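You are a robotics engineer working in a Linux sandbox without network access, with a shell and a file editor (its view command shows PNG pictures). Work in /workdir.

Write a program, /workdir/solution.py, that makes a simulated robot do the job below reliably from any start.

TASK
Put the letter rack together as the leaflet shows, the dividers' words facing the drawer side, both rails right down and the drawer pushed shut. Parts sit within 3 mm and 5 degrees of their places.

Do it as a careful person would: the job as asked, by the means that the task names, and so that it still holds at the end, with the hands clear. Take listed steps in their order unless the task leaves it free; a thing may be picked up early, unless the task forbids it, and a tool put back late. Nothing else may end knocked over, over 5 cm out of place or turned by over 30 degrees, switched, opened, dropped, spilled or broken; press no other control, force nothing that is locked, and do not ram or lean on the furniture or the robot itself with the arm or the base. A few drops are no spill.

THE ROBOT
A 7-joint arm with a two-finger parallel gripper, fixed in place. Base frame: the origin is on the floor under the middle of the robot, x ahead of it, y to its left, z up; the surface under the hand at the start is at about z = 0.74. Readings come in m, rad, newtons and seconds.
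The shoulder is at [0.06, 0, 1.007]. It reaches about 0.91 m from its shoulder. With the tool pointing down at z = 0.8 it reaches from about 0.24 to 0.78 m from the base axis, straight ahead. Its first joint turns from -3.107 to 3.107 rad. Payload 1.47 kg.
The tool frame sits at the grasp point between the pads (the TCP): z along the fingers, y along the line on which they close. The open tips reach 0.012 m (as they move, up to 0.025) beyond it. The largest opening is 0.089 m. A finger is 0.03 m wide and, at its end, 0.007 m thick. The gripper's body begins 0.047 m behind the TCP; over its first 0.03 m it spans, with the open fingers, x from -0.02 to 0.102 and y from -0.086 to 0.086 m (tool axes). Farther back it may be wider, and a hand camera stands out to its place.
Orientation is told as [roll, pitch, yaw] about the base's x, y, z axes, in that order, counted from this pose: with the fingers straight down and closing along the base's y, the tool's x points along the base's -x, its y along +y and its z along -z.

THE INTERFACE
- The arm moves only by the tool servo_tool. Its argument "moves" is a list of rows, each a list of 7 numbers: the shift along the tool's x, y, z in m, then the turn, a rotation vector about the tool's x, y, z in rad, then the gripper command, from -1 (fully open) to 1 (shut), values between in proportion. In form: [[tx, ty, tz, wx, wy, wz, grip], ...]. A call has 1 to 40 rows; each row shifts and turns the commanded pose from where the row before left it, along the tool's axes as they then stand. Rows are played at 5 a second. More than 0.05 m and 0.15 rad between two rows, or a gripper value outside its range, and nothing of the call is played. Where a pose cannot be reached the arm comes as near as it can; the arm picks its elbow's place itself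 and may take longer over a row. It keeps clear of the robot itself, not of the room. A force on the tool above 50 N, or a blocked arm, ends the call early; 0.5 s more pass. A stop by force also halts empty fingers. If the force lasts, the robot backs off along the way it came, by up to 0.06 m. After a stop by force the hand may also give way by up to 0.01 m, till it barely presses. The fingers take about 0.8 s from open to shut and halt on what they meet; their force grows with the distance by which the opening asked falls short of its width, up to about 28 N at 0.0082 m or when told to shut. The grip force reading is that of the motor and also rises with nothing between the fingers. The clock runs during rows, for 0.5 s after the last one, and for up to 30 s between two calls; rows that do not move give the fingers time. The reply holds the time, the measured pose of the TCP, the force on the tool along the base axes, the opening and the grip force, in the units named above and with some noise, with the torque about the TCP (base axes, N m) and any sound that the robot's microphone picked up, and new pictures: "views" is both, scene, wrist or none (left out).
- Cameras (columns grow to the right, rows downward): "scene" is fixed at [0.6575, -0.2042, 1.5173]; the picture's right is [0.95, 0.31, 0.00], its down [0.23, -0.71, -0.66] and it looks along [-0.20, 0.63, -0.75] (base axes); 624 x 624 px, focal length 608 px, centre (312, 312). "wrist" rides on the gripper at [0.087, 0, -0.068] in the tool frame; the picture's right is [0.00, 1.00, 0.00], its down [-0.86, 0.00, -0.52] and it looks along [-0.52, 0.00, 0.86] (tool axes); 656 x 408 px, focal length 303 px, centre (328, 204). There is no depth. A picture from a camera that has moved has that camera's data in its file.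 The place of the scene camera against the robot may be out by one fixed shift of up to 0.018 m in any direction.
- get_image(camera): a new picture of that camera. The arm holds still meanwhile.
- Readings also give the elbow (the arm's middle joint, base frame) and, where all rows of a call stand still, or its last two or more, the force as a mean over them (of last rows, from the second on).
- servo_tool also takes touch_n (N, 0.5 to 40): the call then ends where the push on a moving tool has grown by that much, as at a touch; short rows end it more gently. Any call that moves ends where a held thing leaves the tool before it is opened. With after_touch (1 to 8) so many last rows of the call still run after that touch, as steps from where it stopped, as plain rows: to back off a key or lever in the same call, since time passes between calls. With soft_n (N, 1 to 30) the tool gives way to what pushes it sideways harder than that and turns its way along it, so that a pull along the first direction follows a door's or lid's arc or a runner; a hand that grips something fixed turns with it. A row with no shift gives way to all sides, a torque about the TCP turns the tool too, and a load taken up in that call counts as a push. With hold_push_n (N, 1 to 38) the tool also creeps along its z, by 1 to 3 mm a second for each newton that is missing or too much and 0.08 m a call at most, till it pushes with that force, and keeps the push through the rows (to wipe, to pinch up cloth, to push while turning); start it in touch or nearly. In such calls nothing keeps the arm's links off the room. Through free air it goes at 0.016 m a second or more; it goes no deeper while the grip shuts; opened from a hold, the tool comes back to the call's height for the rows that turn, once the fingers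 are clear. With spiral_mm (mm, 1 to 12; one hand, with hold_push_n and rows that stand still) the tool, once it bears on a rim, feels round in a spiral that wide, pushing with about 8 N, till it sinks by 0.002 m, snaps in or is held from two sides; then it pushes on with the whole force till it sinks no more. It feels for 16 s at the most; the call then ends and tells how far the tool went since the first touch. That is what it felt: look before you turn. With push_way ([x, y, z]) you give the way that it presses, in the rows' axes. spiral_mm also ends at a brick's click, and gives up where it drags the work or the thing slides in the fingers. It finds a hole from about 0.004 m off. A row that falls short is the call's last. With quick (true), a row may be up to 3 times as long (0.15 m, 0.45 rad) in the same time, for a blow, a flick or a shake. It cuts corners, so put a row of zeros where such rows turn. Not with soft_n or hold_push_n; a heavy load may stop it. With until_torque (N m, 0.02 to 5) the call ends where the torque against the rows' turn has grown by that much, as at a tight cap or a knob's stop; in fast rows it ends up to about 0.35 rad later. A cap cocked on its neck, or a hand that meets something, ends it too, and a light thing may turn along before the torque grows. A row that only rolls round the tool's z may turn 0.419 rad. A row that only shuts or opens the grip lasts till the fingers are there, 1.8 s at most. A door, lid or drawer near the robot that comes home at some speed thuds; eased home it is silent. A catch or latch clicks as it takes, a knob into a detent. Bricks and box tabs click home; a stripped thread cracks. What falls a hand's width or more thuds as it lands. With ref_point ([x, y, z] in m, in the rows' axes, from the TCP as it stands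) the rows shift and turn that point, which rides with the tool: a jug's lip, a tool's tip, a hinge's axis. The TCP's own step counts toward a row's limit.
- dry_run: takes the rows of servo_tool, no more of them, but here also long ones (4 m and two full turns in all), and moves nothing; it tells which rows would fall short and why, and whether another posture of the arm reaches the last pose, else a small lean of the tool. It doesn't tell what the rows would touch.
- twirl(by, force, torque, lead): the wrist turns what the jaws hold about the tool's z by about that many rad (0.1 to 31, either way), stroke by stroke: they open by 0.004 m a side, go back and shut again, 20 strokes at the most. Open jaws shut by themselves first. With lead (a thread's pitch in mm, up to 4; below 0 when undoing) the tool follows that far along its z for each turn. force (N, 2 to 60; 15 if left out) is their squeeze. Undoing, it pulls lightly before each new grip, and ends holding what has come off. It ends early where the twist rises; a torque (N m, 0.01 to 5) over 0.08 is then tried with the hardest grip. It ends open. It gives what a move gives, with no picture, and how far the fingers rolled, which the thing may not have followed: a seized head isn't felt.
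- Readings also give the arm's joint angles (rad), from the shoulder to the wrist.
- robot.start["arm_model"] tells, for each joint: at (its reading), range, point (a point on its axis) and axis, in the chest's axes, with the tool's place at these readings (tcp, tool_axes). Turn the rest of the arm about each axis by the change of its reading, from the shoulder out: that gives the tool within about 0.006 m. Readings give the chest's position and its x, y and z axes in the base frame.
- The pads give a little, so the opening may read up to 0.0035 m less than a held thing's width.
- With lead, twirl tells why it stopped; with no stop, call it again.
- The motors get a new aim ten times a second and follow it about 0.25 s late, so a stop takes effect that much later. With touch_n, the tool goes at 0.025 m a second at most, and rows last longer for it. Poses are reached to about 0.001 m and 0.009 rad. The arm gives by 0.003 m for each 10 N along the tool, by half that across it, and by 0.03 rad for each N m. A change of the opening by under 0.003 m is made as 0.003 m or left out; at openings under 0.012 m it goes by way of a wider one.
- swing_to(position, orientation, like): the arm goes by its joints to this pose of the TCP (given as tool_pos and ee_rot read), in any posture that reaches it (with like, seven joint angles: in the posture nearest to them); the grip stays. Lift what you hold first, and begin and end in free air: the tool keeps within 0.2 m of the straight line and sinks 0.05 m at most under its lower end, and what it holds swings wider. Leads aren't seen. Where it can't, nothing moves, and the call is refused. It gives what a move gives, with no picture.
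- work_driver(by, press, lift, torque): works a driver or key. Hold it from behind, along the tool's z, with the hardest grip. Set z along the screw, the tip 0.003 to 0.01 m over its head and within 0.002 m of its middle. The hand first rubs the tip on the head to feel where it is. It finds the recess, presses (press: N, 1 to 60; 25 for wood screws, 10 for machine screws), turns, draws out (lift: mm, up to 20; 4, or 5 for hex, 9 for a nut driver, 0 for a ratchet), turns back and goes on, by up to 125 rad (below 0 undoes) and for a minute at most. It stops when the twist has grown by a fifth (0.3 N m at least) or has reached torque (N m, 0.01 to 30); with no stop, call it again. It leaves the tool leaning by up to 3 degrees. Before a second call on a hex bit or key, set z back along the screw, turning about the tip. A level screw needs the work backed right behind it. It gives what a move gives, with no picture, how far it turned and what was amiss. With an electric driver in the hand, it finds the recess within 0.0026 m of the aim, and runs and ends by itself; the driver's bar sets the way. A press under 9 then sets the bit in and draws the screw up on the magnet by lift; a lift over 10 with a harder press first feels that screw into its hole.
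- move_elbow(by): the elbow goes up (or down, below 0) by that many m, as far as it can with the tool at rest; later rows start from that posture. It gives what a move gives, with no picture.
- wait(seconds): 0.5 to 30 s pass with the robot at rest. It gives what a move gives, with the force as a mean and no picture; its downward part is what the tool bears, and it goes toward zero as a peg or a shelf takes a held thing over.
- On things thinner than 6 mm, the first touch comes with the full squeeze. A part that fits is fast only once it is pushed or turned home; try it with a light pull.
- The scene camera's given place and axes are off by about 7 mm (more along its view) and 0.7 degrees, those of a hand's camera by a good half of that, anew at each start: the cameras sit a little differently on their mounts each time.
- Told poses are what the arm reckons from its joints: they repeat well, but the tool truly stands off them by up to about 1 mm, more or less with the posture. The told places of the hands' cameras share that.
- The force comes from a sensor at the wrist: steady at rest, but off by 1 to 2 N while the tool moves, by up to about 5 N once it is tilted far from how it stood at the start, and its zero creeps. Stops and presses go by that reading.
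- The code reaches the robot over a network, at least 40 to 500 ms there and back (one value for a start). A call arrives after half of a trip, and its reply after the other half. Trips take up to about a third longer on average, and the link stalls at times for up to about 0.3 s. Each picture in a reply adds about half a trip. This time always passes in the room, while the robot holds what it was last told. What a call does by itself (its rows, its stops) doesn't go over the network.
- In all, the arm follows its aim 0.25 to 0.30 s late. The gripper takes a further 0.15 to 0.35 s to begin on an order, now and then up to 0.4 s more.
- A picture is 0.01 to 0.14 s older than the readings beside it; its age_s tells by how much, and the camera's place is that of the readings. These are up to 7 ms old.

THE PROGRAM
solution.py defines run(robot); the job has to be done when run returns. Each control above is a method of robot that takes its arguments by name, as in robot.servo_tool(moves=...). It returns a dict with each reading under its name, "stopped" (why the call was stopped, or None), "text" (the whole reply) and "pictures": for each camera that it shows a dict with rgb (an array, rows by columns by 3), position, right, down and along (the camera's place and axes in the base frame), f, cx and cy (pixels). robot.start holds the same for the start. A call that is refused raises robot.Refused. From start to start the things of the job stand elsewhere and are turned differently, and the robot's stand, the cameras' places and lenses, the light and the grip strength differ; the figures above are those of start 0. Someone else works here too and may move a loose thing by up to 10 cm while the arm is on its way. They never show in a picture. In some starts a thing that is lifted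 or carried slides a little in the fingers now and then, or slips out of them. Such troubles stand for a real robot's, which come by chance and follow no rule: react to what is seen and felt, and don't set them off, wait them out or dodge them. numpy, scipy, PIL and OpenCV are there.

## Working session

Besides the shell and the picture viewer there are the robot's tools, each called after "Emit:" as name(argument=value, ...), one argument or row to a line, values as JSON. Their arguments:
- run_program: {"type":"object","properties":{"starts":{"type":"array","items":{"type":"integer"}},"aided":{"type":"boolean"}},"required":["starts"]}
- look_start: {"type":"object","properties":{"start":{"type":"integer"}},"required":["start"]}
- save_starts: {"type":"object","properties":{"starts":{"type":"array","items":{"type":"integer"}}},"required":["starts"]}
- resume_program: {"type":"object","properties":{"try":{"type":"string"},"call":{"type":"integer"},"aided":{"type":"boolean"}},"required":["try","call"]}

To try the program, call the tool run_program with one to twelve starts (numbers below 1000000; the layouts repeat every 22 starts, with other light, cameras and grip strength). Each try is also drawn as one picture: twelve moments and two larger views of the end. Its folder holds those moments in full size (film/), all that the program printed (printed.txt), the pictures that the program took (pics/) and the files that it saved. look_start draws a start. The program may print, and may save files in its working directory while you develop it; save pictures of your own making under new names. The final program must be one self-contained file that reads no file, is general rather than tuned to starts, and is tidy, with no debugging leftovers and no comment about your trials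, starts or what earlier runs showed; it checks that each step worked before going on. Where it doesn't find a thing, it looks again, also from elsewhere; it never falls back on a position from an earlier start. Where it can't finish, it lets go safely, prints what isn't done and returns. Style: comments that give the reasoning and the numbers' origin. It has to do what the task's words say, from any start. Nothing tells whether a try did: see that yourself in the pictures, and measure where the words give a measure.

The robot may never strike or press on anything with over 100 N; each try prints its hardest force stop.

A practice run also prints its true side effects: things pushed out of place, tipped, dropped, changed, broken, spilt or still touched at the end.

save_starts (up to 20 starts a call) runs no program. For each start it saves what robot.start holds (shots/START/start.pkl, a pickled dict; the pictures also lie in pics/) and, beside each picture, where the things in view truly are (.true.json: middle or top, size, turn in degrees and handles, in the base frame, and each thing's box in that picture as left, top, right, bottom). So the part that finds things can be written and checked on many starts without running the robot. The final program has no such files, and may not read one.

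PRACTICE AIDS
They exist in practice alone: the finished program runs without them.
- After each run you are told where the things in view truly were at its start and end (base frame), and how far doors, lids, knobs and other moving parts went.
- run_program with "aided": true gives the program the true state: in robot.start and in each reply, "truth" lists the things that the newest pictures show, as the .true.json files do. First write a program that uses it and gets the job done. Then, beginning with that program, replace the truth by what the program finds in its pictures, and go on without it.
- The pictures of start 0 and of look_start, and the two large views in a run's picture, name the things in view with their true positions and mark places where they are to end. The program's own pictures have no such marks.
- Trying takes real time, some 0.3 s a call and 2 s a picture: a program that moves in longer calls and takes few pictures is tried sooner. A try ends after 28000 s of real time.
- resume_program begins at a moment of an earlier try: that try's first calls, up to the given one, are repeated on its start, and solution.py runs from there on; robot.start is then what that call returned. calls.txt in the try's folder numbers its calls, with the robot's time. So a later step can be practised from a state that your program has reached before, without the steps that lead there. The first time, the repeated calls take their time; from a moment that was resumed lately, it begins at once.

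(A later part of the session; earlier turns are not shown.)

```bash
cd /workdir; wc -l src/*.py; cat src/i_job.py
```

```text
   112 src/a_geom.py
   248 src/b_shapes.py
   410 src/c_vision.py
   157 src/d_arm.py
   101 src/e_kit.py
   416 src/f_bench.py
   174 src/g_setup.py
   356 src/h_handling.py
   315 src/i_job.py
    62 src/z_dev.py
  2351 total


# ----------------------------------------------------------------------------
# The leaflet's steps 2 to 8.
# ----------------------------------------------------------------------------

MOST_STEPS = 150                              # the job takes about 25 if nothing goes wrong
MOST_MISHAPS = 8                              # with any one part


class Job(Handling):
    def __init__(self, robot):
        super().__init__(robot)
        self.tray_shift = np.zeros(3)         # how far the hand has slid the dividers' tray
        self.finished = False

    def fetch(self, part):
        """Take a part for putting it in; if no grasp suits as it stands, set it up first."""
        unread = part in self.dividers and part not in self.read
        if unread:
            self.face_robot(part)
        if part is self.cup:
            self.square_cup()
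        hold = self.choose(part, part.at) if tilt(part.at) < 15 * DEG else None
        if hold is None:
            return self.set_up(part)
        print(f"  room {self.most / MM:.1f}", self.arm.to_polar(part.at @ hold.pose)) #D
        views = self.inspect(part, hold)
        if unread and not self.read_words(part, views[0]) or part is self.cup and not self.tell_ends(views):
            return
        self.take(part, hold)
        self.fetched = True
        self.lift(part)

    # -- dividers -------------------------------------------------------------

    def read_words(self, divider, view):
        """Find the face with the words, which run just under the top. If that is not the
        -y face, turn the divider's pose round and tell that it was wrong."""
        side = np.sign(carry(inverse(divider.at), self.eyes.camera(view)[:3, 3])[1])
        top = divider.shape.skin[:, 2].max() / MM
        band = np.stack(np.meshgrid(np.arange(-28, 29), 3 * side, top - np.arange(8, 22)), -1)[0]
        points = carry(divider.at, band * MM)
        seen = self.eyes.in_sight(view, points.reshape(-1, 3), self.things)
        if seen.mean() < 0.5:
            raise Trouble(f"the face of the {divider.name} is hidden")
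        # Letters change within 3 mm along the line; a shadow or a gleam hardly does.
        grey = np.log(sample(view.rgb, self.eyes.project(view, points)[0])[..., 1])
        ripple = np.abs(grey - ndimage.median_filter(grey, (9, 1))).ravel()[seen]
        print(f"  words {np.percentile(ripple, 90):.3f} seen {seen.mean():.2f} side {side}") #D
        as_thought = (np.percentile(ripple, 90) > 0.06) == (side < 0)
        if not as_thought:
            divider.at = divider.at @ turn(z=np.pi)
        self.read.add(divider)
        return as_thought

    def shift_tray(self, way):
        """Slide the dividers' tray by the nearest divider in it."""
        arm = self.arm
        handle = min(self.waiting, key=lambda divider: arm.bearing(divider.at[:3, 3])[1])
        holds = [hold._replace(pose=shift(z=-6 * MM) @ hold.pose) for hold in handle.grasps]
        hold = max(holds, key=lambda each: (self.room_to_take(handle, handle.at, each),
                                            -abs(arm.to_polar(handle.at @ each.pose)[5])))
        self.inspect(handle, hold)
        self.take(handle, hold)
        start = arm.aim
        arm.nudge(way, pace=4 * MM)
        print("  tray shifted", way / MM, arm.stopped, arm.force, arm.reply["wrist_torque"], arm.opening) #D
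        self.let_go(handle)
        gone = (arm.aim - start)[:3, 3] * [1, 1, 0]
        self.tray_shift += gone
        for thing in (self.trays[0], *self.waiting):
            if thing is not handle:
                thing.at = shift(*gone) @ thing.at
        self.withdraw()
        spin = arm.to_polar(arm.aim)[5]
        views = [self.look_at(carry(self.trays[0].at, 0.05 * UP), 0.32, each, 0.3) for each in (spin, 0)]
        for divider in self.waiting:
            if self.measure(divider, views, UPRIGHT, 0.72) < 0.58:
                self.lose(divider)

    def put_divider(self, divider):
        arm, slot = self.arm, divider.seats[0]

        def corner_at(depth, short=5, slant=5 * DEG):
            """One corner of the tab goes in first, short of the slot's end."""
            return slot @ shift((40 - short) * MM, 0, (TAB - depth) * MM) @ turn(y=slant) @ shift(-40 * MM)

        self.line_up(divider, corner_at(-3), (40, 0, 0), [1])
        self.ease_in(divider, -UP, 5.5 * MM, [(0, y, 0) for y in (2, -2, 3.5, -3.5, 5, -5)])
        # The other corner meets the base when this one is 7 mm in, whether the divider has slid or not.
        arm.feel(shift(z=-10 * MM) @ arm.aim, force=3, pace=1 * MM)
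        print("  down", self.off(divider, corner_at(7)), bool(arm.stopped), arm.force - arm.free_force) #D
        arm.nudge(2.5 * MM * UP)
        # With the low corner against the slot's end, the other one is sure to clear its own.
        lengthwise = self.base.at[:3, 0]
        if arm.feel(shift(*12 * MM * lengthwise) @ arm.aim, force=3, pace=1 * MM):
            raise Trouble(f"the {divider.name} is not in its slot")
        print("  at the end", self.off(divider, corner_at(4.5, 0)), bool(arm.stopped), arm.force - arm.free_force) #D
        felt = shift(*1.5 * MM * lengthwise) @ arm.aim @ inverse(self.hand_for(divider, corner_at(4.5, 0)))
        path = [corner_at(4.5, 0), corner_at(5, 0, 0), slot @ shift(z=-3 * MM)]
        arm.feel(*[felt @ self.hand_for(divider, place) for place in path], force=13, pace=1.5 * MM)
        print("  in", self.off(divider, slot), felt[2, 3] / MM, bool(arm.stopped), arm.force - arm.free_force) #D
        # Caught on the slot's rim, it would stand 7 mm high.
        if self.off(divider, slot)[2] - felt[2, 3] / MM > 3.5 or not self.grips():
            raise Trouble(f"the {divider.name} does not go down")
        self.let_go(divider)
        self.withdraw()
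        self.check(divider, [self.look()])

    # -- rails ----------------------------------------------------------------

    def put_rail(self, rail):
        arm, seat = self.arm, self.seat_for(rail)
        self.line_up(rail, shift(z=33 * MM) @ seat, (0, 0, 0), [0, 1])
        # At 28 mm over its seat it enters the dividers' notches, at 14 mm they enter its
        # own. Those are chamfered, so a firmer push centres it.
        self.ease_in(rail, -UP, 10 * MM, [(x, 0, 0) for x in (2, -2, 3.5, -3.5, 5, -5)])
        self.ease_in(rail, -UP, 14 * MM, [(0, y, 0) for y in (2, -2, 4, -4, 6, -6)], force=7)
        print("  in", self.off(rail, rail.short @ seat), arm.stopped, arm.force - arm.free_force) #D
        self.let_go(rail)
        arm.nudge(25 * MM * UP, pace=8 * MM)
        # It mostly drops by itself; the shut fingers press it right down.
        arm.open_to(0)
        above = arm.aim
        arm.feel(shift(z=-24 * MM) @ above, force=12, pace=1.5 * MM)
        tips = carry(inverse(self.base.at) @ arm.tool, hand_shape(0).skin)[:, 2].min() / MM #D
        print("  pressed", tips - BASE_TOP - RAIL_TOP, bool(arm.stopped), arm.force - arm.free_force) #D
        arm.move(above, shift(z=50 * MM) @ above, pace=12 * MM)
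        self.check(rail, [self.look()])

    # -- drawer ---------------------------------------------------------------

    def drawer_in_mouth(self):
        x, y, z = self.off(self.drawer, DRAWER_SEAT)[:3]
        return abs(x) < 3 and -65 < y < 3 and abs(z) < 5

    def put_drawer(self, drawer):
        """Slide the drawer half way in; from there it has to be pushed."""
        arm = self.arm
        # Its back end starts 4 mm off the opening, in the middle of its 1 mm of play in height.
        self.line_up(drawer, DRAWER_SEAT @ shift(0, -84 * MM, 0.5 * MM), (0, DRAWER_BACK, 0), [0, 2])
        inward, lined = self.base.at[:3, 1], arm.aim
        try:
            self.ease_in(drawer, inward, 10 * MM,
                         [(0, 0, 1.5), (0, 0, -1.5), (2, 0, -1.5), (2, 0, 1.5), (-2, 0, 1.5), (-2, 0, -1.5)])
            print("  entered", self.off(drawer, DRAWER_SEAT), arm.force - arm.free_force) #D
            arm.nudge(30 * MM * inward, pace=2 * MM, soft_n=2, touch_n=8)
            arm.aim = arm.tool
            print("  in", self.off(drawer, DRAWER_SEAT), bool(arm.stopped), arm.force - arm.free_force) #D
            if self.off(drawer, DRAWER_SEAT)[1] < -58 or not self.grips():
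                raise Trouble("the drawer does not go in")
        except Trouble:
            # Lifted from here, it would pry up the base.
            arm.move(shift(*-4 * MM * inward) @ lined, pace=2 * MM)
            raise
        self.let_go(drawer)
        arm.nudge(45 * MM * UP, pace=10 * MM)

    def shut_drawer(self, drawer):
        """Push on the front plate with a fingertip on each side of the knob."""
        arm = self.arm
        inward, shut = self.base.at[:3, 1], self.base.at @ DRAWER_SEAT
        pushes = [grasp(0, DRAWER_FACE - 5 - 15, 13, 28, spin).pose for spin in (90, -90)]
        push = max(pushes, key=lambda T: (self.clearance([shut @ T], 28 * MM, drawer),
                                          -abs(arm.to_polar(shut @ T)[5] - arm.to_polar(arm.aim)[5])))
        arm.open_to(28 * MM)
        behind = shut @ shift(y=(self.off(drawer, DRAWER_SEAT)[1] - 8) * MM) @ push
        self.travel(shift(z=45 * MM) @ behind)
        if not arm.feel(behind):
            self.lose(drawer)
            raise Trouble("the fingers met something in front of the drawer")
        # The jolt of getting it going may end a push early. The base slides at about 10 N.
        home = shift(*4 * MM * inward) @ shut @ push
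        for force in (4, 5, 7):
            if (home - arm.tool)[:3, 3] @ inward > 5.5 * MM:
                arm.feel(home, force=force, pace=2 * MM)
        print("  shut", between(shut, arm.tool @ inverse(push)) / UNITS, bool(arm.stopped), arm.force - arm.free_force) #D
        back = shift(*-8 * MM * inward) @ arm.aim
        arm.move(back, shift(z=70 * MM) @ back, pace=10 * MM)
        self.check(drawer, [self.look_at_front()])

    def look_at_front(self):
        front = carry(self.base.at, np.array([MOUTH_X / 2, -BASE_Y, BASE_TOP]) * MM)
        return self.look_from(front, 0.28, -self.base.at[:3, 1])

    def find_drawer(self, drawer):
        """Most of the drawer may be hidden in the base, so that is tried first."""
        if size(drawer.last - (self.base.at @ DRAWER_SEAT)[:3, 3]) < 0.08:
            views = [self.look_at_front()]
            self.measure_base(views)
            drawer.at = self.base.at @ DRAWER_SEAT
            outs = [shift(y=-out * MM) for out in range(0, 66, 5)]
            if self.measure(drawer, views, SEATED / [4, 1, 4, 2, 4, 4], 0.75, outs) > 0.55:
                return
            drawer.at = None
        self.find(drawer)

    # -- pen cup --------------------------------------------------------------

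    def square_cup(self):
        """The cup is round, so its x is chosen: outward if it stands, upward if it lies."""
        at = self.cup.at
        toward = UP if size(at[:2, 2]) > TOPPLED else (at[:3, 3] - self.arm.shoulder) * [1, 1, 0]
        self.cup.at = at @ turn(z=np.angle(flat(toward @ at[:3, :3])))

    def put_cup(self, cup):
        arm, seat = self.arm, self.seat_for(cup)
        self.line_up(cup, shift(z=(RECESS_DEPTH + 4) * MM) @ seat, (0, 0, 0), [0, 1])
        self.ease_in(cup, -UP, 5.5 * MM, [(4, 0, 0), (0, 4, 0), (-4, 0, 0), (0, -4, 0)])
        arm.feel(shift(z=-10 * MM) @ arm.aim, force=4, pace=1 * MM)
        print("  in", self.off(cup, seat), bool(arm.stopped), arm.force - arm.free_force) #D
        if not self.grips():
            raise Trouble("the pen cup has left the fingers")
        self.let_go(cup)
        self.withdraw(70 * MM)
        self.check(cup, [self.look()])

    # -- the whole job --------------------------------------------------------

    def check_all(self):
        """A last look from two sides, which also leaves the hand high above the rack."""
        self.arm.open_to(FULL_OPENING)
        views = [self.look_at_front(), self.look_from(carry(self.base.at, 0.07 * UP), 0.32, self.base.at[:3, 0])]
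        for part in self.parts:
            self.check(part, views)
        self.finished = True

    def next_step(self):
        """The next thing to do, with its arguments. The parts go in in the leaflet's order."""
        lost = [thing for thing in self.things if thing.at is None and thing not in self.seats]
        part = self.next_part
        if self.floor is None:
            return self.find_all,
        if lost:
            if lost[0] is self.trays[0]:
                return self.place_tray,
            return self.find_drawer if lost[0] is self.drawer else self.find, lost[0]
        if self.unsure:
            return self.review,
        if part is None:
            return self.check_all,
        if part.held:
            put = (self.put_divider if part in self.dividers else self.put_rail if part in self.rails
                   else self.put_drawer if part is self.drawer else self.put_cup)
            return self.set_down if self.askew else put, part
        if self.in_place(part):
            return self.seats.update, {part: part.seats[0]}
        if part is self.drawer and self.drawer_in_mouth():
            return self.shut_drawer, part
        if part in self.dividers and any(rail in self.seats for rail in self.rails):
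            raise Trouble(f"the rails hold the {part.name} down")
        if self.cramped():
            return self.bring_base,
        if part in self.waiting:
            if self.arm.bearing(part.at[:3, 3])[1] > UPRIGHT_REACH + 2 * MM:
                way = self.tray_pull()
                # The first 6 mm only take up the play of the divider in its groove.
                return self.shift_tray, way * (1 + 6 * MM / size(way))
            # The tray has to end within 5 cm of where it stood.
            if size(self.tray_shift) > 35 * MM and self.dividers[1] in self.seats:
                return self.shift_tray, -self.tray_shift
        return self.fetch, part

    def back_off(self):
        """After a mishap: note what has left the hand, and draw back."""
        arm = self.arm
        arm.move(rest=3)
        self.askew = True
        if self.load and self.grips():
            arm.move(self.within_reach(shift(z=40 * MM) @ arm.aim), pace=5 * MM)
            return
        if self.load:
            self.lose(self.load)
        self.unsure = True
        if arm.opening > 2 * MM:
            arm.open_to(arm.opening + RELEASE)
        if self.lowest(arm.aim) < RACK_TOP:
            self.withdraw(40 * MM)

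    def work(self):
        mishaps = Counter()
        for _ in range(MOST_STEPS):
            try:
                action, *arguments = self.next_step()
                self.announce(action, arguments) #D
                action(*arguments)
            except (Trouble, self.arm.robot.Refused) as trouble:
                print("Mishap:", trouble)
                # A search that fails has already looked everywhere.
                mishaps[len(self.seats)] += 3 if "to be seen" in str(trouble) else 1
                self.back_off()
            if self.finished or mishaps[len(self.seats)] >= MOST_MISHAPS:
                return

    def give_up(self):
        """Put down what is held, take the hand clear, and tell what is missing."""
        part, self.fetched = self.load, False
        if part:
            try:
                self.set_down(part)
            except Trouble:
                self.arm.feel(shift(z=-self.lowest(self.arm.aim)) @ self.arm.aim, force=3)
                self.let_go(part)
                self.withdraw()
        self.rise()
        missing = [part.name for part in self.parts if part not in self.seats]
        print("Not done:", "not seen in place: " + ", ".join(missing) if missing else "the last check")


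def run(robot):
    job = Job(robot)
    job.work()
    if not job.finished:
        job.give_up()
```

```bash
cd /workdir; cat src/h_handling.py
```

```text
# ----------------------------------------------------------------------------
# What all parts have in common: taking one, setting it up, and easing it in.
# ----------------------------------------------------------------------------

ENOUGH_ROOM = 5 * MM                          # poses are known to about 1 mm
STEEPEST = 68 * DEG                           # leaning farther, the wrist comes down among the things
BY_EDGES = np.array([2 * MM, 2 * MM, 0.5 * MM, 1 * DEG, 0.5 * DEG, 5 * DEG])


class Handling(Setup):
    def __init__(self, robot):
        super().__init__(robot)
        self.width = 0.0                      # of the load, between the pads
        self.fetched = False                  # whether it was taken to be put in, or only to be set up
        self.refuge = None                    # where it can be set down if no better place is found
        self.failed = []                      # the hand's poses where setting up or down went wrong

    # -- choosing a hold ------------------------------------------------------

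    def clearance(self, tools, opening, part):
        """The room that the bare hand has at some poses, or -1 if it cannot get there."""
        if not all(self.arm.reaches(T) for T in tools):
            return -1.0
        return min(self.room(T, opening, [part], ENOUGH_ROOM) for T in tools)

    def room_to_take(self, part, at, hold):
        # The last 3 mm down are felt for, so the fingers may come that near to a floor.
        pick, opening = shift(z=3 * MM) @ at @ hold.pose, min(hold.width + APPROACH, FULL_OPENING)
        tried = any(abs((pick - T) * [0.1, 0.1, 0.1, 1]).max() < 25 * MM for T in self.failed)
        if tried or self.arm.folded(pick @ shift(z=-60 * MM)):
            return -1.0
        room = self.clearance([pick, pick @ shift(z=-32 * MM), shift(z=17 * MM) @ pick], opening, part)
        return part.shape.apart(hand_shape(round(opening / MM)), hold.pose, room)

    def room_to_leave(self, part, seat, hold):
        tool = self.base.at @ part.short @ seat @ hold.pose
        return self.clearance([tool, shift(z=50 * MM) @ tool], hold.width + RELEASE, part)

    def choose(self, part, at):
        """A grasp that suits both the part at a pose and one of its seats: the first with
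        enough room, else the roomiest, else None."""
        best, most = None, 0.0
        for hold in part.grasps:
            room = self.room_to_take(part, at, hold)
            if room > most:
                room = min(room, max(self.room_to_leave(part, seat, hold) for seat in part.seats))
            if room > most:
                best, most = hold, room
            if most == ENOUGH_ROOM:
                break
        self.most = most #D
        return best

    def holds_toward(self, part, at, rest):
        """The holds that can turn a part from a pose to an attitude, the most upright first."""
        def lean(hold):
            return max(tilt(T @ hold.pose @ OUTWARD) for T in (at, rest))
        return (hold for hold in sorted(part.holds, key=lean)
                if lean(hold) < STEEPEST and self.room_to_take(part, at, hold) > 3 * MM)

    def resting_place(self, part, hold, stage, rest):
        """A pose on the free table to which a part can be brought by a hold, and from
        which it can be taken on to the next stage; else None."""
        arm = self.arm
        if tilt(rest @ hold.pose @ OUTWARD) > STEEPEST:
            return None
        here = part.place(arm.tool)
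        room = self.floor.room([(t.at, t.shape) for t in self.standing([part])])
        spots = self.floor.points[::5, ::5].reshape(-1, 3)
        # Best are 0.11 m of room all round, and 0.4 to 0.55 m from the shoulder, where
        # the hand can lean to any side.
        cost = (0.1 * size(spots - here[:3, 3]) - room(flat(spots)).clip(max=0.11)
                + 0.5 * (abs(abs(flat(spots - arm.shoulder)) - 0.475) - 0.075).clip(0))
        attitude = arm.to_polar(here @ hold.pose)[3:]
        for spot in spots[np.argsort(cost)[:10]]:
            places = [shift(*spot) @ turn(z=yaw * DEG) @ rest for yaw in range(0, 360, 20)]
            for at in sorted(places, key=lambda T: size(arm.to_polar(T @ hold.pose)[3:] - attitude / 2)):
                if (room(flat(carry(at, part.shape.bounds.corners))).min() > 25 * MM
                        and self.room_to_take(part, at, hold) > (1 if part.held else 3) * MM
                        and self.goes_on(part, at, stage)):
                    return at
        return None

    def goes_on(self, part, at, stage):
        if stage == 0:
            return self.choose(part, at) is not None
        return any(any(self.holds_toward(part, at, rest)) for nearer, rest in part.rests if nearer < stage)

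    # -- taking and leaving ---------------------------------------------------

    def inspect(self, part, hold):
        """Measure a part from two sides just before it is taken. Gives the views."""
        arm, views = self.arm, []
        arm.open_to(hold.width + APPROACH)
        aside = min((shift(y=y, z=-0.11) for y in (-0.09, 0.09)),
                    key=lambda T: abs(arm.slack(part.at @ hold.pose @ T) - 0.25))
        for offset in (aside, shift(z=-0.07)):
            goal = self.within_reach(part.at @ hold.pose @ offset)
            while self.room(goal, arm.opening) < 12 * MM:
                goal = self.within_reach(shift(z=10 * MM) @ goal)
            self.travel(goal)
            views.append(self.look())
            if self.measure(part, views, self.leeway(part), 0.72) < 0.58:
                self.lose(part)
                raise Trouble(f"the {part.name} is not where it was")
        return views

    def take(self, part, hold, run_up=35 * MM):
        arm = self.arm
        goal = part.at @ hold.pose
        if not arm.feel(goal @ shift(z=-run_up), goal) and size((arm.tool - goal)[:3, 3]) > 3 * MM:
            self.lose(part)
            raise Trouble(f"the fingers met something at the {part.name}")
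        arm.open_to(0)
        self.width, self.refuge, self.askew, self.aside = hold.width, part.at, False, False
        print(f"  took {part.name}: opening {arm.opening / MM:.1f}", arm.force, between(goal, arm.tool) / UNITS) #D
        if not self.grips():
            self.lose(part)
            raise Trouble(f"the fingers missed the {part.name}")
        # The pads centre and square the part; the other ways it stays as it stood.
        astray = between(goal, arm.tool) * [1, 0, 1, 0, 1, 0]
        part.at, part.held = inverse(hold.pose @ step(astray)), True

    def grips(self):
        """Whether the opening suits the load; the pads give by up to 3.5 mm."""
        return max(self.width - 4 * MM, 1 * MM) < self.arm.opening < self.width + 2 * MM

    def lift(self, part):
        self.waiting.pop(part, None)
        if not self.arm.nudge(18 * MM * UP, pace=4 * MM):
            raise Trouble(f"the {part.name} did not come up ({self.arm.stopped})")

    def let_go(self, part):
        self.arm.open_to(self.width + RELEASE)
        part.at, part.held = part.place(self.arm.tool), False

    def withdraw(self, distance=60 * MM):
        self.arm.move(self.within_reach(self.arm.aim @ shift(z=-distance)), pace=10 * MM)

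    def set_up(self, part):
        """Take a part that has fallen, or stands where no grasp suits, by the hold that
        brings it nearest to standing upright on the free table."""
        for stage, rest in part.rests:
            for hold in islice(self.holds_toward(part, part.at, rest), 8):
                place = self.resting_place(part, hold, stage, rest)
                if place is not None:
                    print(f"  set up: stage {stage} width {hold.width / MM:.0f}", hold.pose[:3, 3] / MM, self.arm.to_polar(part.at @ hold.pose)) #D
                    self.failed.append(part.at @ hold.pose)
                    views = self.inspect(part, hold)
                    if part is not self.cup or self.tell_ends(views):
                        self.take(part, hold)
                        self.refuge, self.askew, self.fetched = place, True, False
                        self.lift(part)
                    self.failed.pop()
                    return
        self.failed.clear()
        # The rack's tall dividers keep the hand from what lies at their foot.
        middle = carry(part.at, part.shape.skin).mean(0)
        hemmed = self.base.shape.apart(part.shape, inverse(self.base.at) @ part.at, 60 * MM) < 60 * MM
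        if hemmed and self.pulls[len(self.seats)] < MOST_PULLS - 2 and self.bring_base(shunned=middle):
            self.aside = self.unsure = True
            return
        self.push_out(part)
        self.lose(part)
        raise Trouble(f"the hand could not get at the {part.name}")

    def shoves(self, part):
        """The level shifts that nothing blocks, those first that bring a part out into the open."""
        others = self.standing([part])
        room = self.floor.room([(t.at, t.shape) for t in others])
        skin = carry(part.at, part.shape.skin)

        def gap(way):
            return min(t.shape.gap(carry(inverse(t.at), skin + way), 0) for t in others)

        found = []
        for angle in np.arange(36) * 10 * DEG:
            for length in np.arange(10, 170, 10) * MM:
                way = carry(turn(z=angle), [length, 0, 0])
                if gap(way) < gap(0) - 1.5 * MM or not self.floor.bears(flat(skin.mean(0) + 1.2 * way)):
                    break
                out = self.arm.bearing(skin.mean(0) + way)[1]
                merit = (room(flat(skin + way)).clip(0, 50 * MM).mean() - 0.3 * max(0, abs(out - 0.48) - 0.1)
                         - 0.1 * abs(length - 50 * MM))
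                found += [(merit, way)] * int(length > 25 * MM)
        return [way for _, way in sorted(found, key=lambda entry: -entry[0])]

    def pushes(self, part):
        """The shoves that the shut hand can make, each with its pose at the start."""
        skin = carry(part.at, part.shape.skin)
        leans = sorted(product(np.arange(-3, 4) * 0.2, repeat=2), key=size)
        attitudes = [(*lean, spin) for lean in leans for spin in range(-2, 3)]
        for way in self.shoves(part)[:60:2]:
            # The tips come down 20 mm behind the part, in line with its middle ...
            forward = way / size(way)
            ahead = flat(skin - skin.mean(0)) / flat(forward)
            strip = abs(ahead.imag) < 10 * MM
            run = (20 * MM - ahead.real[strip].min()) * forward
            # ... and as low as what they have to pass over allows.
            for level in self.table + np.array([0, TRAY_FLOOR, TRAY_TOP, BASE_TOP]) * MM:
                if level + 4 * MM < skin[strip, 2].max():
                    for pin in self.pins(np.r_[(skin.mean(0) - run)[:2], level + 5.5 * MM], attitudes):
                        if self.clear_run(pin, way + 20 * MM * forward, [part]):
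                            yield pin, way + 10 * MM * forward

    def push_out(self, part):
        """Where no hold can be had, push a part along with the shut fingers."""
        arm = self.arm
        for pin, way in islice(self.pushes(part), 1):
            print("  push out", way / MM, self.lowest(pin) / MM, arm.to_polar(pin)) #D
            arm.open_to(0)
            self.travel(shift(z=25 * MM) @ pin)
            arm.rest()
            if not arm.feel(shift(z=-4 * MM) @ pin, force=3, pace=2 * MM):
                arm.nudge(1.5 * MM * UP)
            arm.feel(shift(*way) @ arm.aim, force=5)
            print("  pushed", (arm.tool - pin)[:3, 3] / MM, arm.stopped, arm.force - arm.free_force) #D
            part.at = shift(*(arm.tool - pin)[:2, 3] / 2) @ part.at

    def set_down(self, part):
        """Stand the load on the table, where it comes level and can be measured afresh."""
        arm, hold = self.arm, Hold(inverse(part.at), self.width)
        places = (self.resting_place(part, hold, stage, rest) for stage, rest in part.rests)
        at = next((place for place in places if place is not None), self.refuge)
        self.failed.append(at @ hold.pose)
        print("  set down at", at[:3, 3], tilt(at) / DEG, arm.to_polar(at @ hold.pose)) #D
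        self.travel(shift(z=45 * MM) @ at @ hold.pose)
        by_edges = abs(hold.pose[2, 1]) > 0.9
        if by_edges:
            # Held by its edges, a board may sag, and on its end it falls at 2.5 degrees.
            grip = shift(*carry(hold.pose, [0, 0, 20 * MM]))
            sags = [grip @ turn(z=angle * DEG) @ inverse(grip) for angle in sorted(range(-15, 16, 3), key=abs)]
            self.measure(part, [self.look()], BY_EDGES, 0.8, sags)
        goal = at @ inverse(part.at)
        arm.feel(shift(z=35 * MM) @ goal)
        arm.rest()
        # Held otherwise, a part that has sagged turns in the pads till it stands square.
        touched = not arm.feel(shift(z=-25 * MM) @ goal, force=3 if by_edges else 7, pace=2 * MM)
        print("  set down", between(at, part.place(arm.tool)) / UNITS, arm.force - arm.free_force) #D
        if not (touched and self.grips()):
            raise Trouble(f"the {part.name} did not meet the table")
        self.failed.pop()
        self.let_go(part)
        sag = (part.at - at)[2, 3]
        part.at = shift(z=-sag) @ part.at
        if not by_edges:
            # Between the open fingers a board settles but cannot fall; a new grip steadies it.
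            self.take(part, hold, run_up=0)
            if self.fetched and abs(sag) > 2 * MM:
                # It had only slid, and now it is held as it should be.
                return self.lift(part)
            self.let_go(part)
        self.unsure = True
        self.withdraw()

    # -- putting in -----------------------------------------------------------

    def seat_for(self, part):
        """Of the held part's like seats, the roomiest, and of those the least turn away."""
        hold, spin = Hold(inverse(part.at), self.width), self.arm.to_polar(self.arm.aim)[5]
        return max(part.seats, key=lambda seat: (self.room_to_leave(part, seat, hold),
                                                 -abs(self.arm.to_polar(self.hand_for(part, seat))[5] - spin)))

    def hand_for(self, part, place):
        """The tool's pose that puts the held part at a pose in the base's frame."""
        return self.base.at @ place @ inverse(part.at)

    def off(self, part, place):
        """How far (mm, degrees) a part is from a pose in the base's frame."""
        target = self.base.at @ place
        return between(target, part.place(self.arm.tool) if part.held else part.like(target)) / UNITS

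    def measure_base(self, views):
        self.base.at = levelled(self.base.at, self.table)
        if self.measure(self.base, views, AGAIN, 0.72) < 0.45:
            self.lose(self.base)
            raise Trouble("the base is not where it was")

    def sight(self, part):
        """Measure the held part and the base in one picture, so that the errors of the
        camera and of the arm cancel between them."""
        views, taken = [self.look()], part.at
        order = [1, 0, 2, 4, 3, 5] if part is self.drawer else slice(None)
        share, sag = self.eyes.fit({part: HELD[order]}, views)[0], 0
        # A board is seen edge on, which hardly shows whether it has sagged; that is felt later.
        if part in (self.drawer, self.cup):
            firm, part.at = part.at, taken
            slid = self.measure(part, views, SLID[order], 1, [shift(z=-mm * MM) for mm in range(0, 25, 4)])
            if slid > share + 0.08 and between(taken, part.at)[2] < -1 * MM:
                share, sag = slid, -between(taken, part.at)[2]
            else:
                part.at = firm
        print(f"    sight {share:.2f} sag {sag / MM:.1f}") #D
        if not self.grips() or share < 0.35 or sag > 10 * MM:
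            raise Trouble(f"the {part.name} has slid in the fingers")
        self.measure_base(views)

    def line_up(self, part, place, point, axes):
        """Bring the held part to a pose on the base, with a point of it (mm) exactly
        right along the base's axes that are named."""
        arm = self.arm
        self.travel(shift(z=35 * MM) @ self.hand_for(part, place))
        self.sight(part)
        if not arm.feel(shift(z=30 * MM) @ self.hand_for(part, place),
                        shift(z=4 * MM) @ self.hand_for(part, place), force=4):
            raise Trouble(f"the {part.name} was stopped on its way down")
        self.sight(part)
        if not arm.trim(self.hand_for(part, place), carry(self.base.at @ place, np.array(point) * MM),
                        self.base.at[:3, axes].T):
            raise Trouble(f"the {part.name} was stopped near its place")

    def ease_in(self, part, way, distance, slides, force=3):
        """Advance the held part along way. Where it bears on a rim with that force, keep
        a light push and slide it aside (mm, in the base's axes) until the push goes."""
        arm = self.arm
        goal = shift(*distance * way) @ arm.aim
        if arm.feel(goal, force=force, pace=1 * MM) and arm.push(way) < force - 1.5:
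            return
        left = max(0.0, (goal[:3, 3] - arm.aim[:3, 3]) @ way)
        slides, slide, push = iter(slides), np.zeros(3), 0
        # From about 9 N on the base would be dragged along.
        while self.grips() and size(arm.force - arm.free_force) < 9:
            if push < 2:
                left = max(0.0, left - 1 * MM)
            else:
                slide = next(slides, None)
                if slide is None:
                    break
            aside = self.base.at[:3, :3] @ slide * MM
            if not arm.move(shift(*aside - left * way) @ goal, pace=0.5 * MM, rest=2):
                break
            push = arm.push(way)
            print(f"    left {left / MM:.1f} push {push:.1f} slide {slide}", arm.force - arm.free_force) #D
            if left == 0 and push < 1.5:
                return
        raise Trouble(f"the {part.name} does not find its way in")

    def in_place(self, part):
        """Within the task's 3 mm and 5 degrees, with some kept back for the error of looking."""
        miss = self.off(part, part.seats[0])
        return size(miss[:3]) < 2.5 and size(miss[3:]) < 3.5

    def check(self, part, views):
        """Look whether a part that was let go is in its place."""
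        self.seats.pop(part, None)
        part.at = self.base.at @ part.seats[0]
        self.measure_base(views)
        part.at = self.base.at @ part.seats[0]
        share = self.eyes.fit({part: SEATED / 4}, views)[0]
        print(f"  CHECK {part.name} {share:.2f}", self.off(part, part.seats[0])) #D
        if share < 0.4 or not self.in_place(part):
            self.lose(part)
            raise Trouble(f"the {part.name} is not in its place")
        self.seats[part] = part.seats[0]
```

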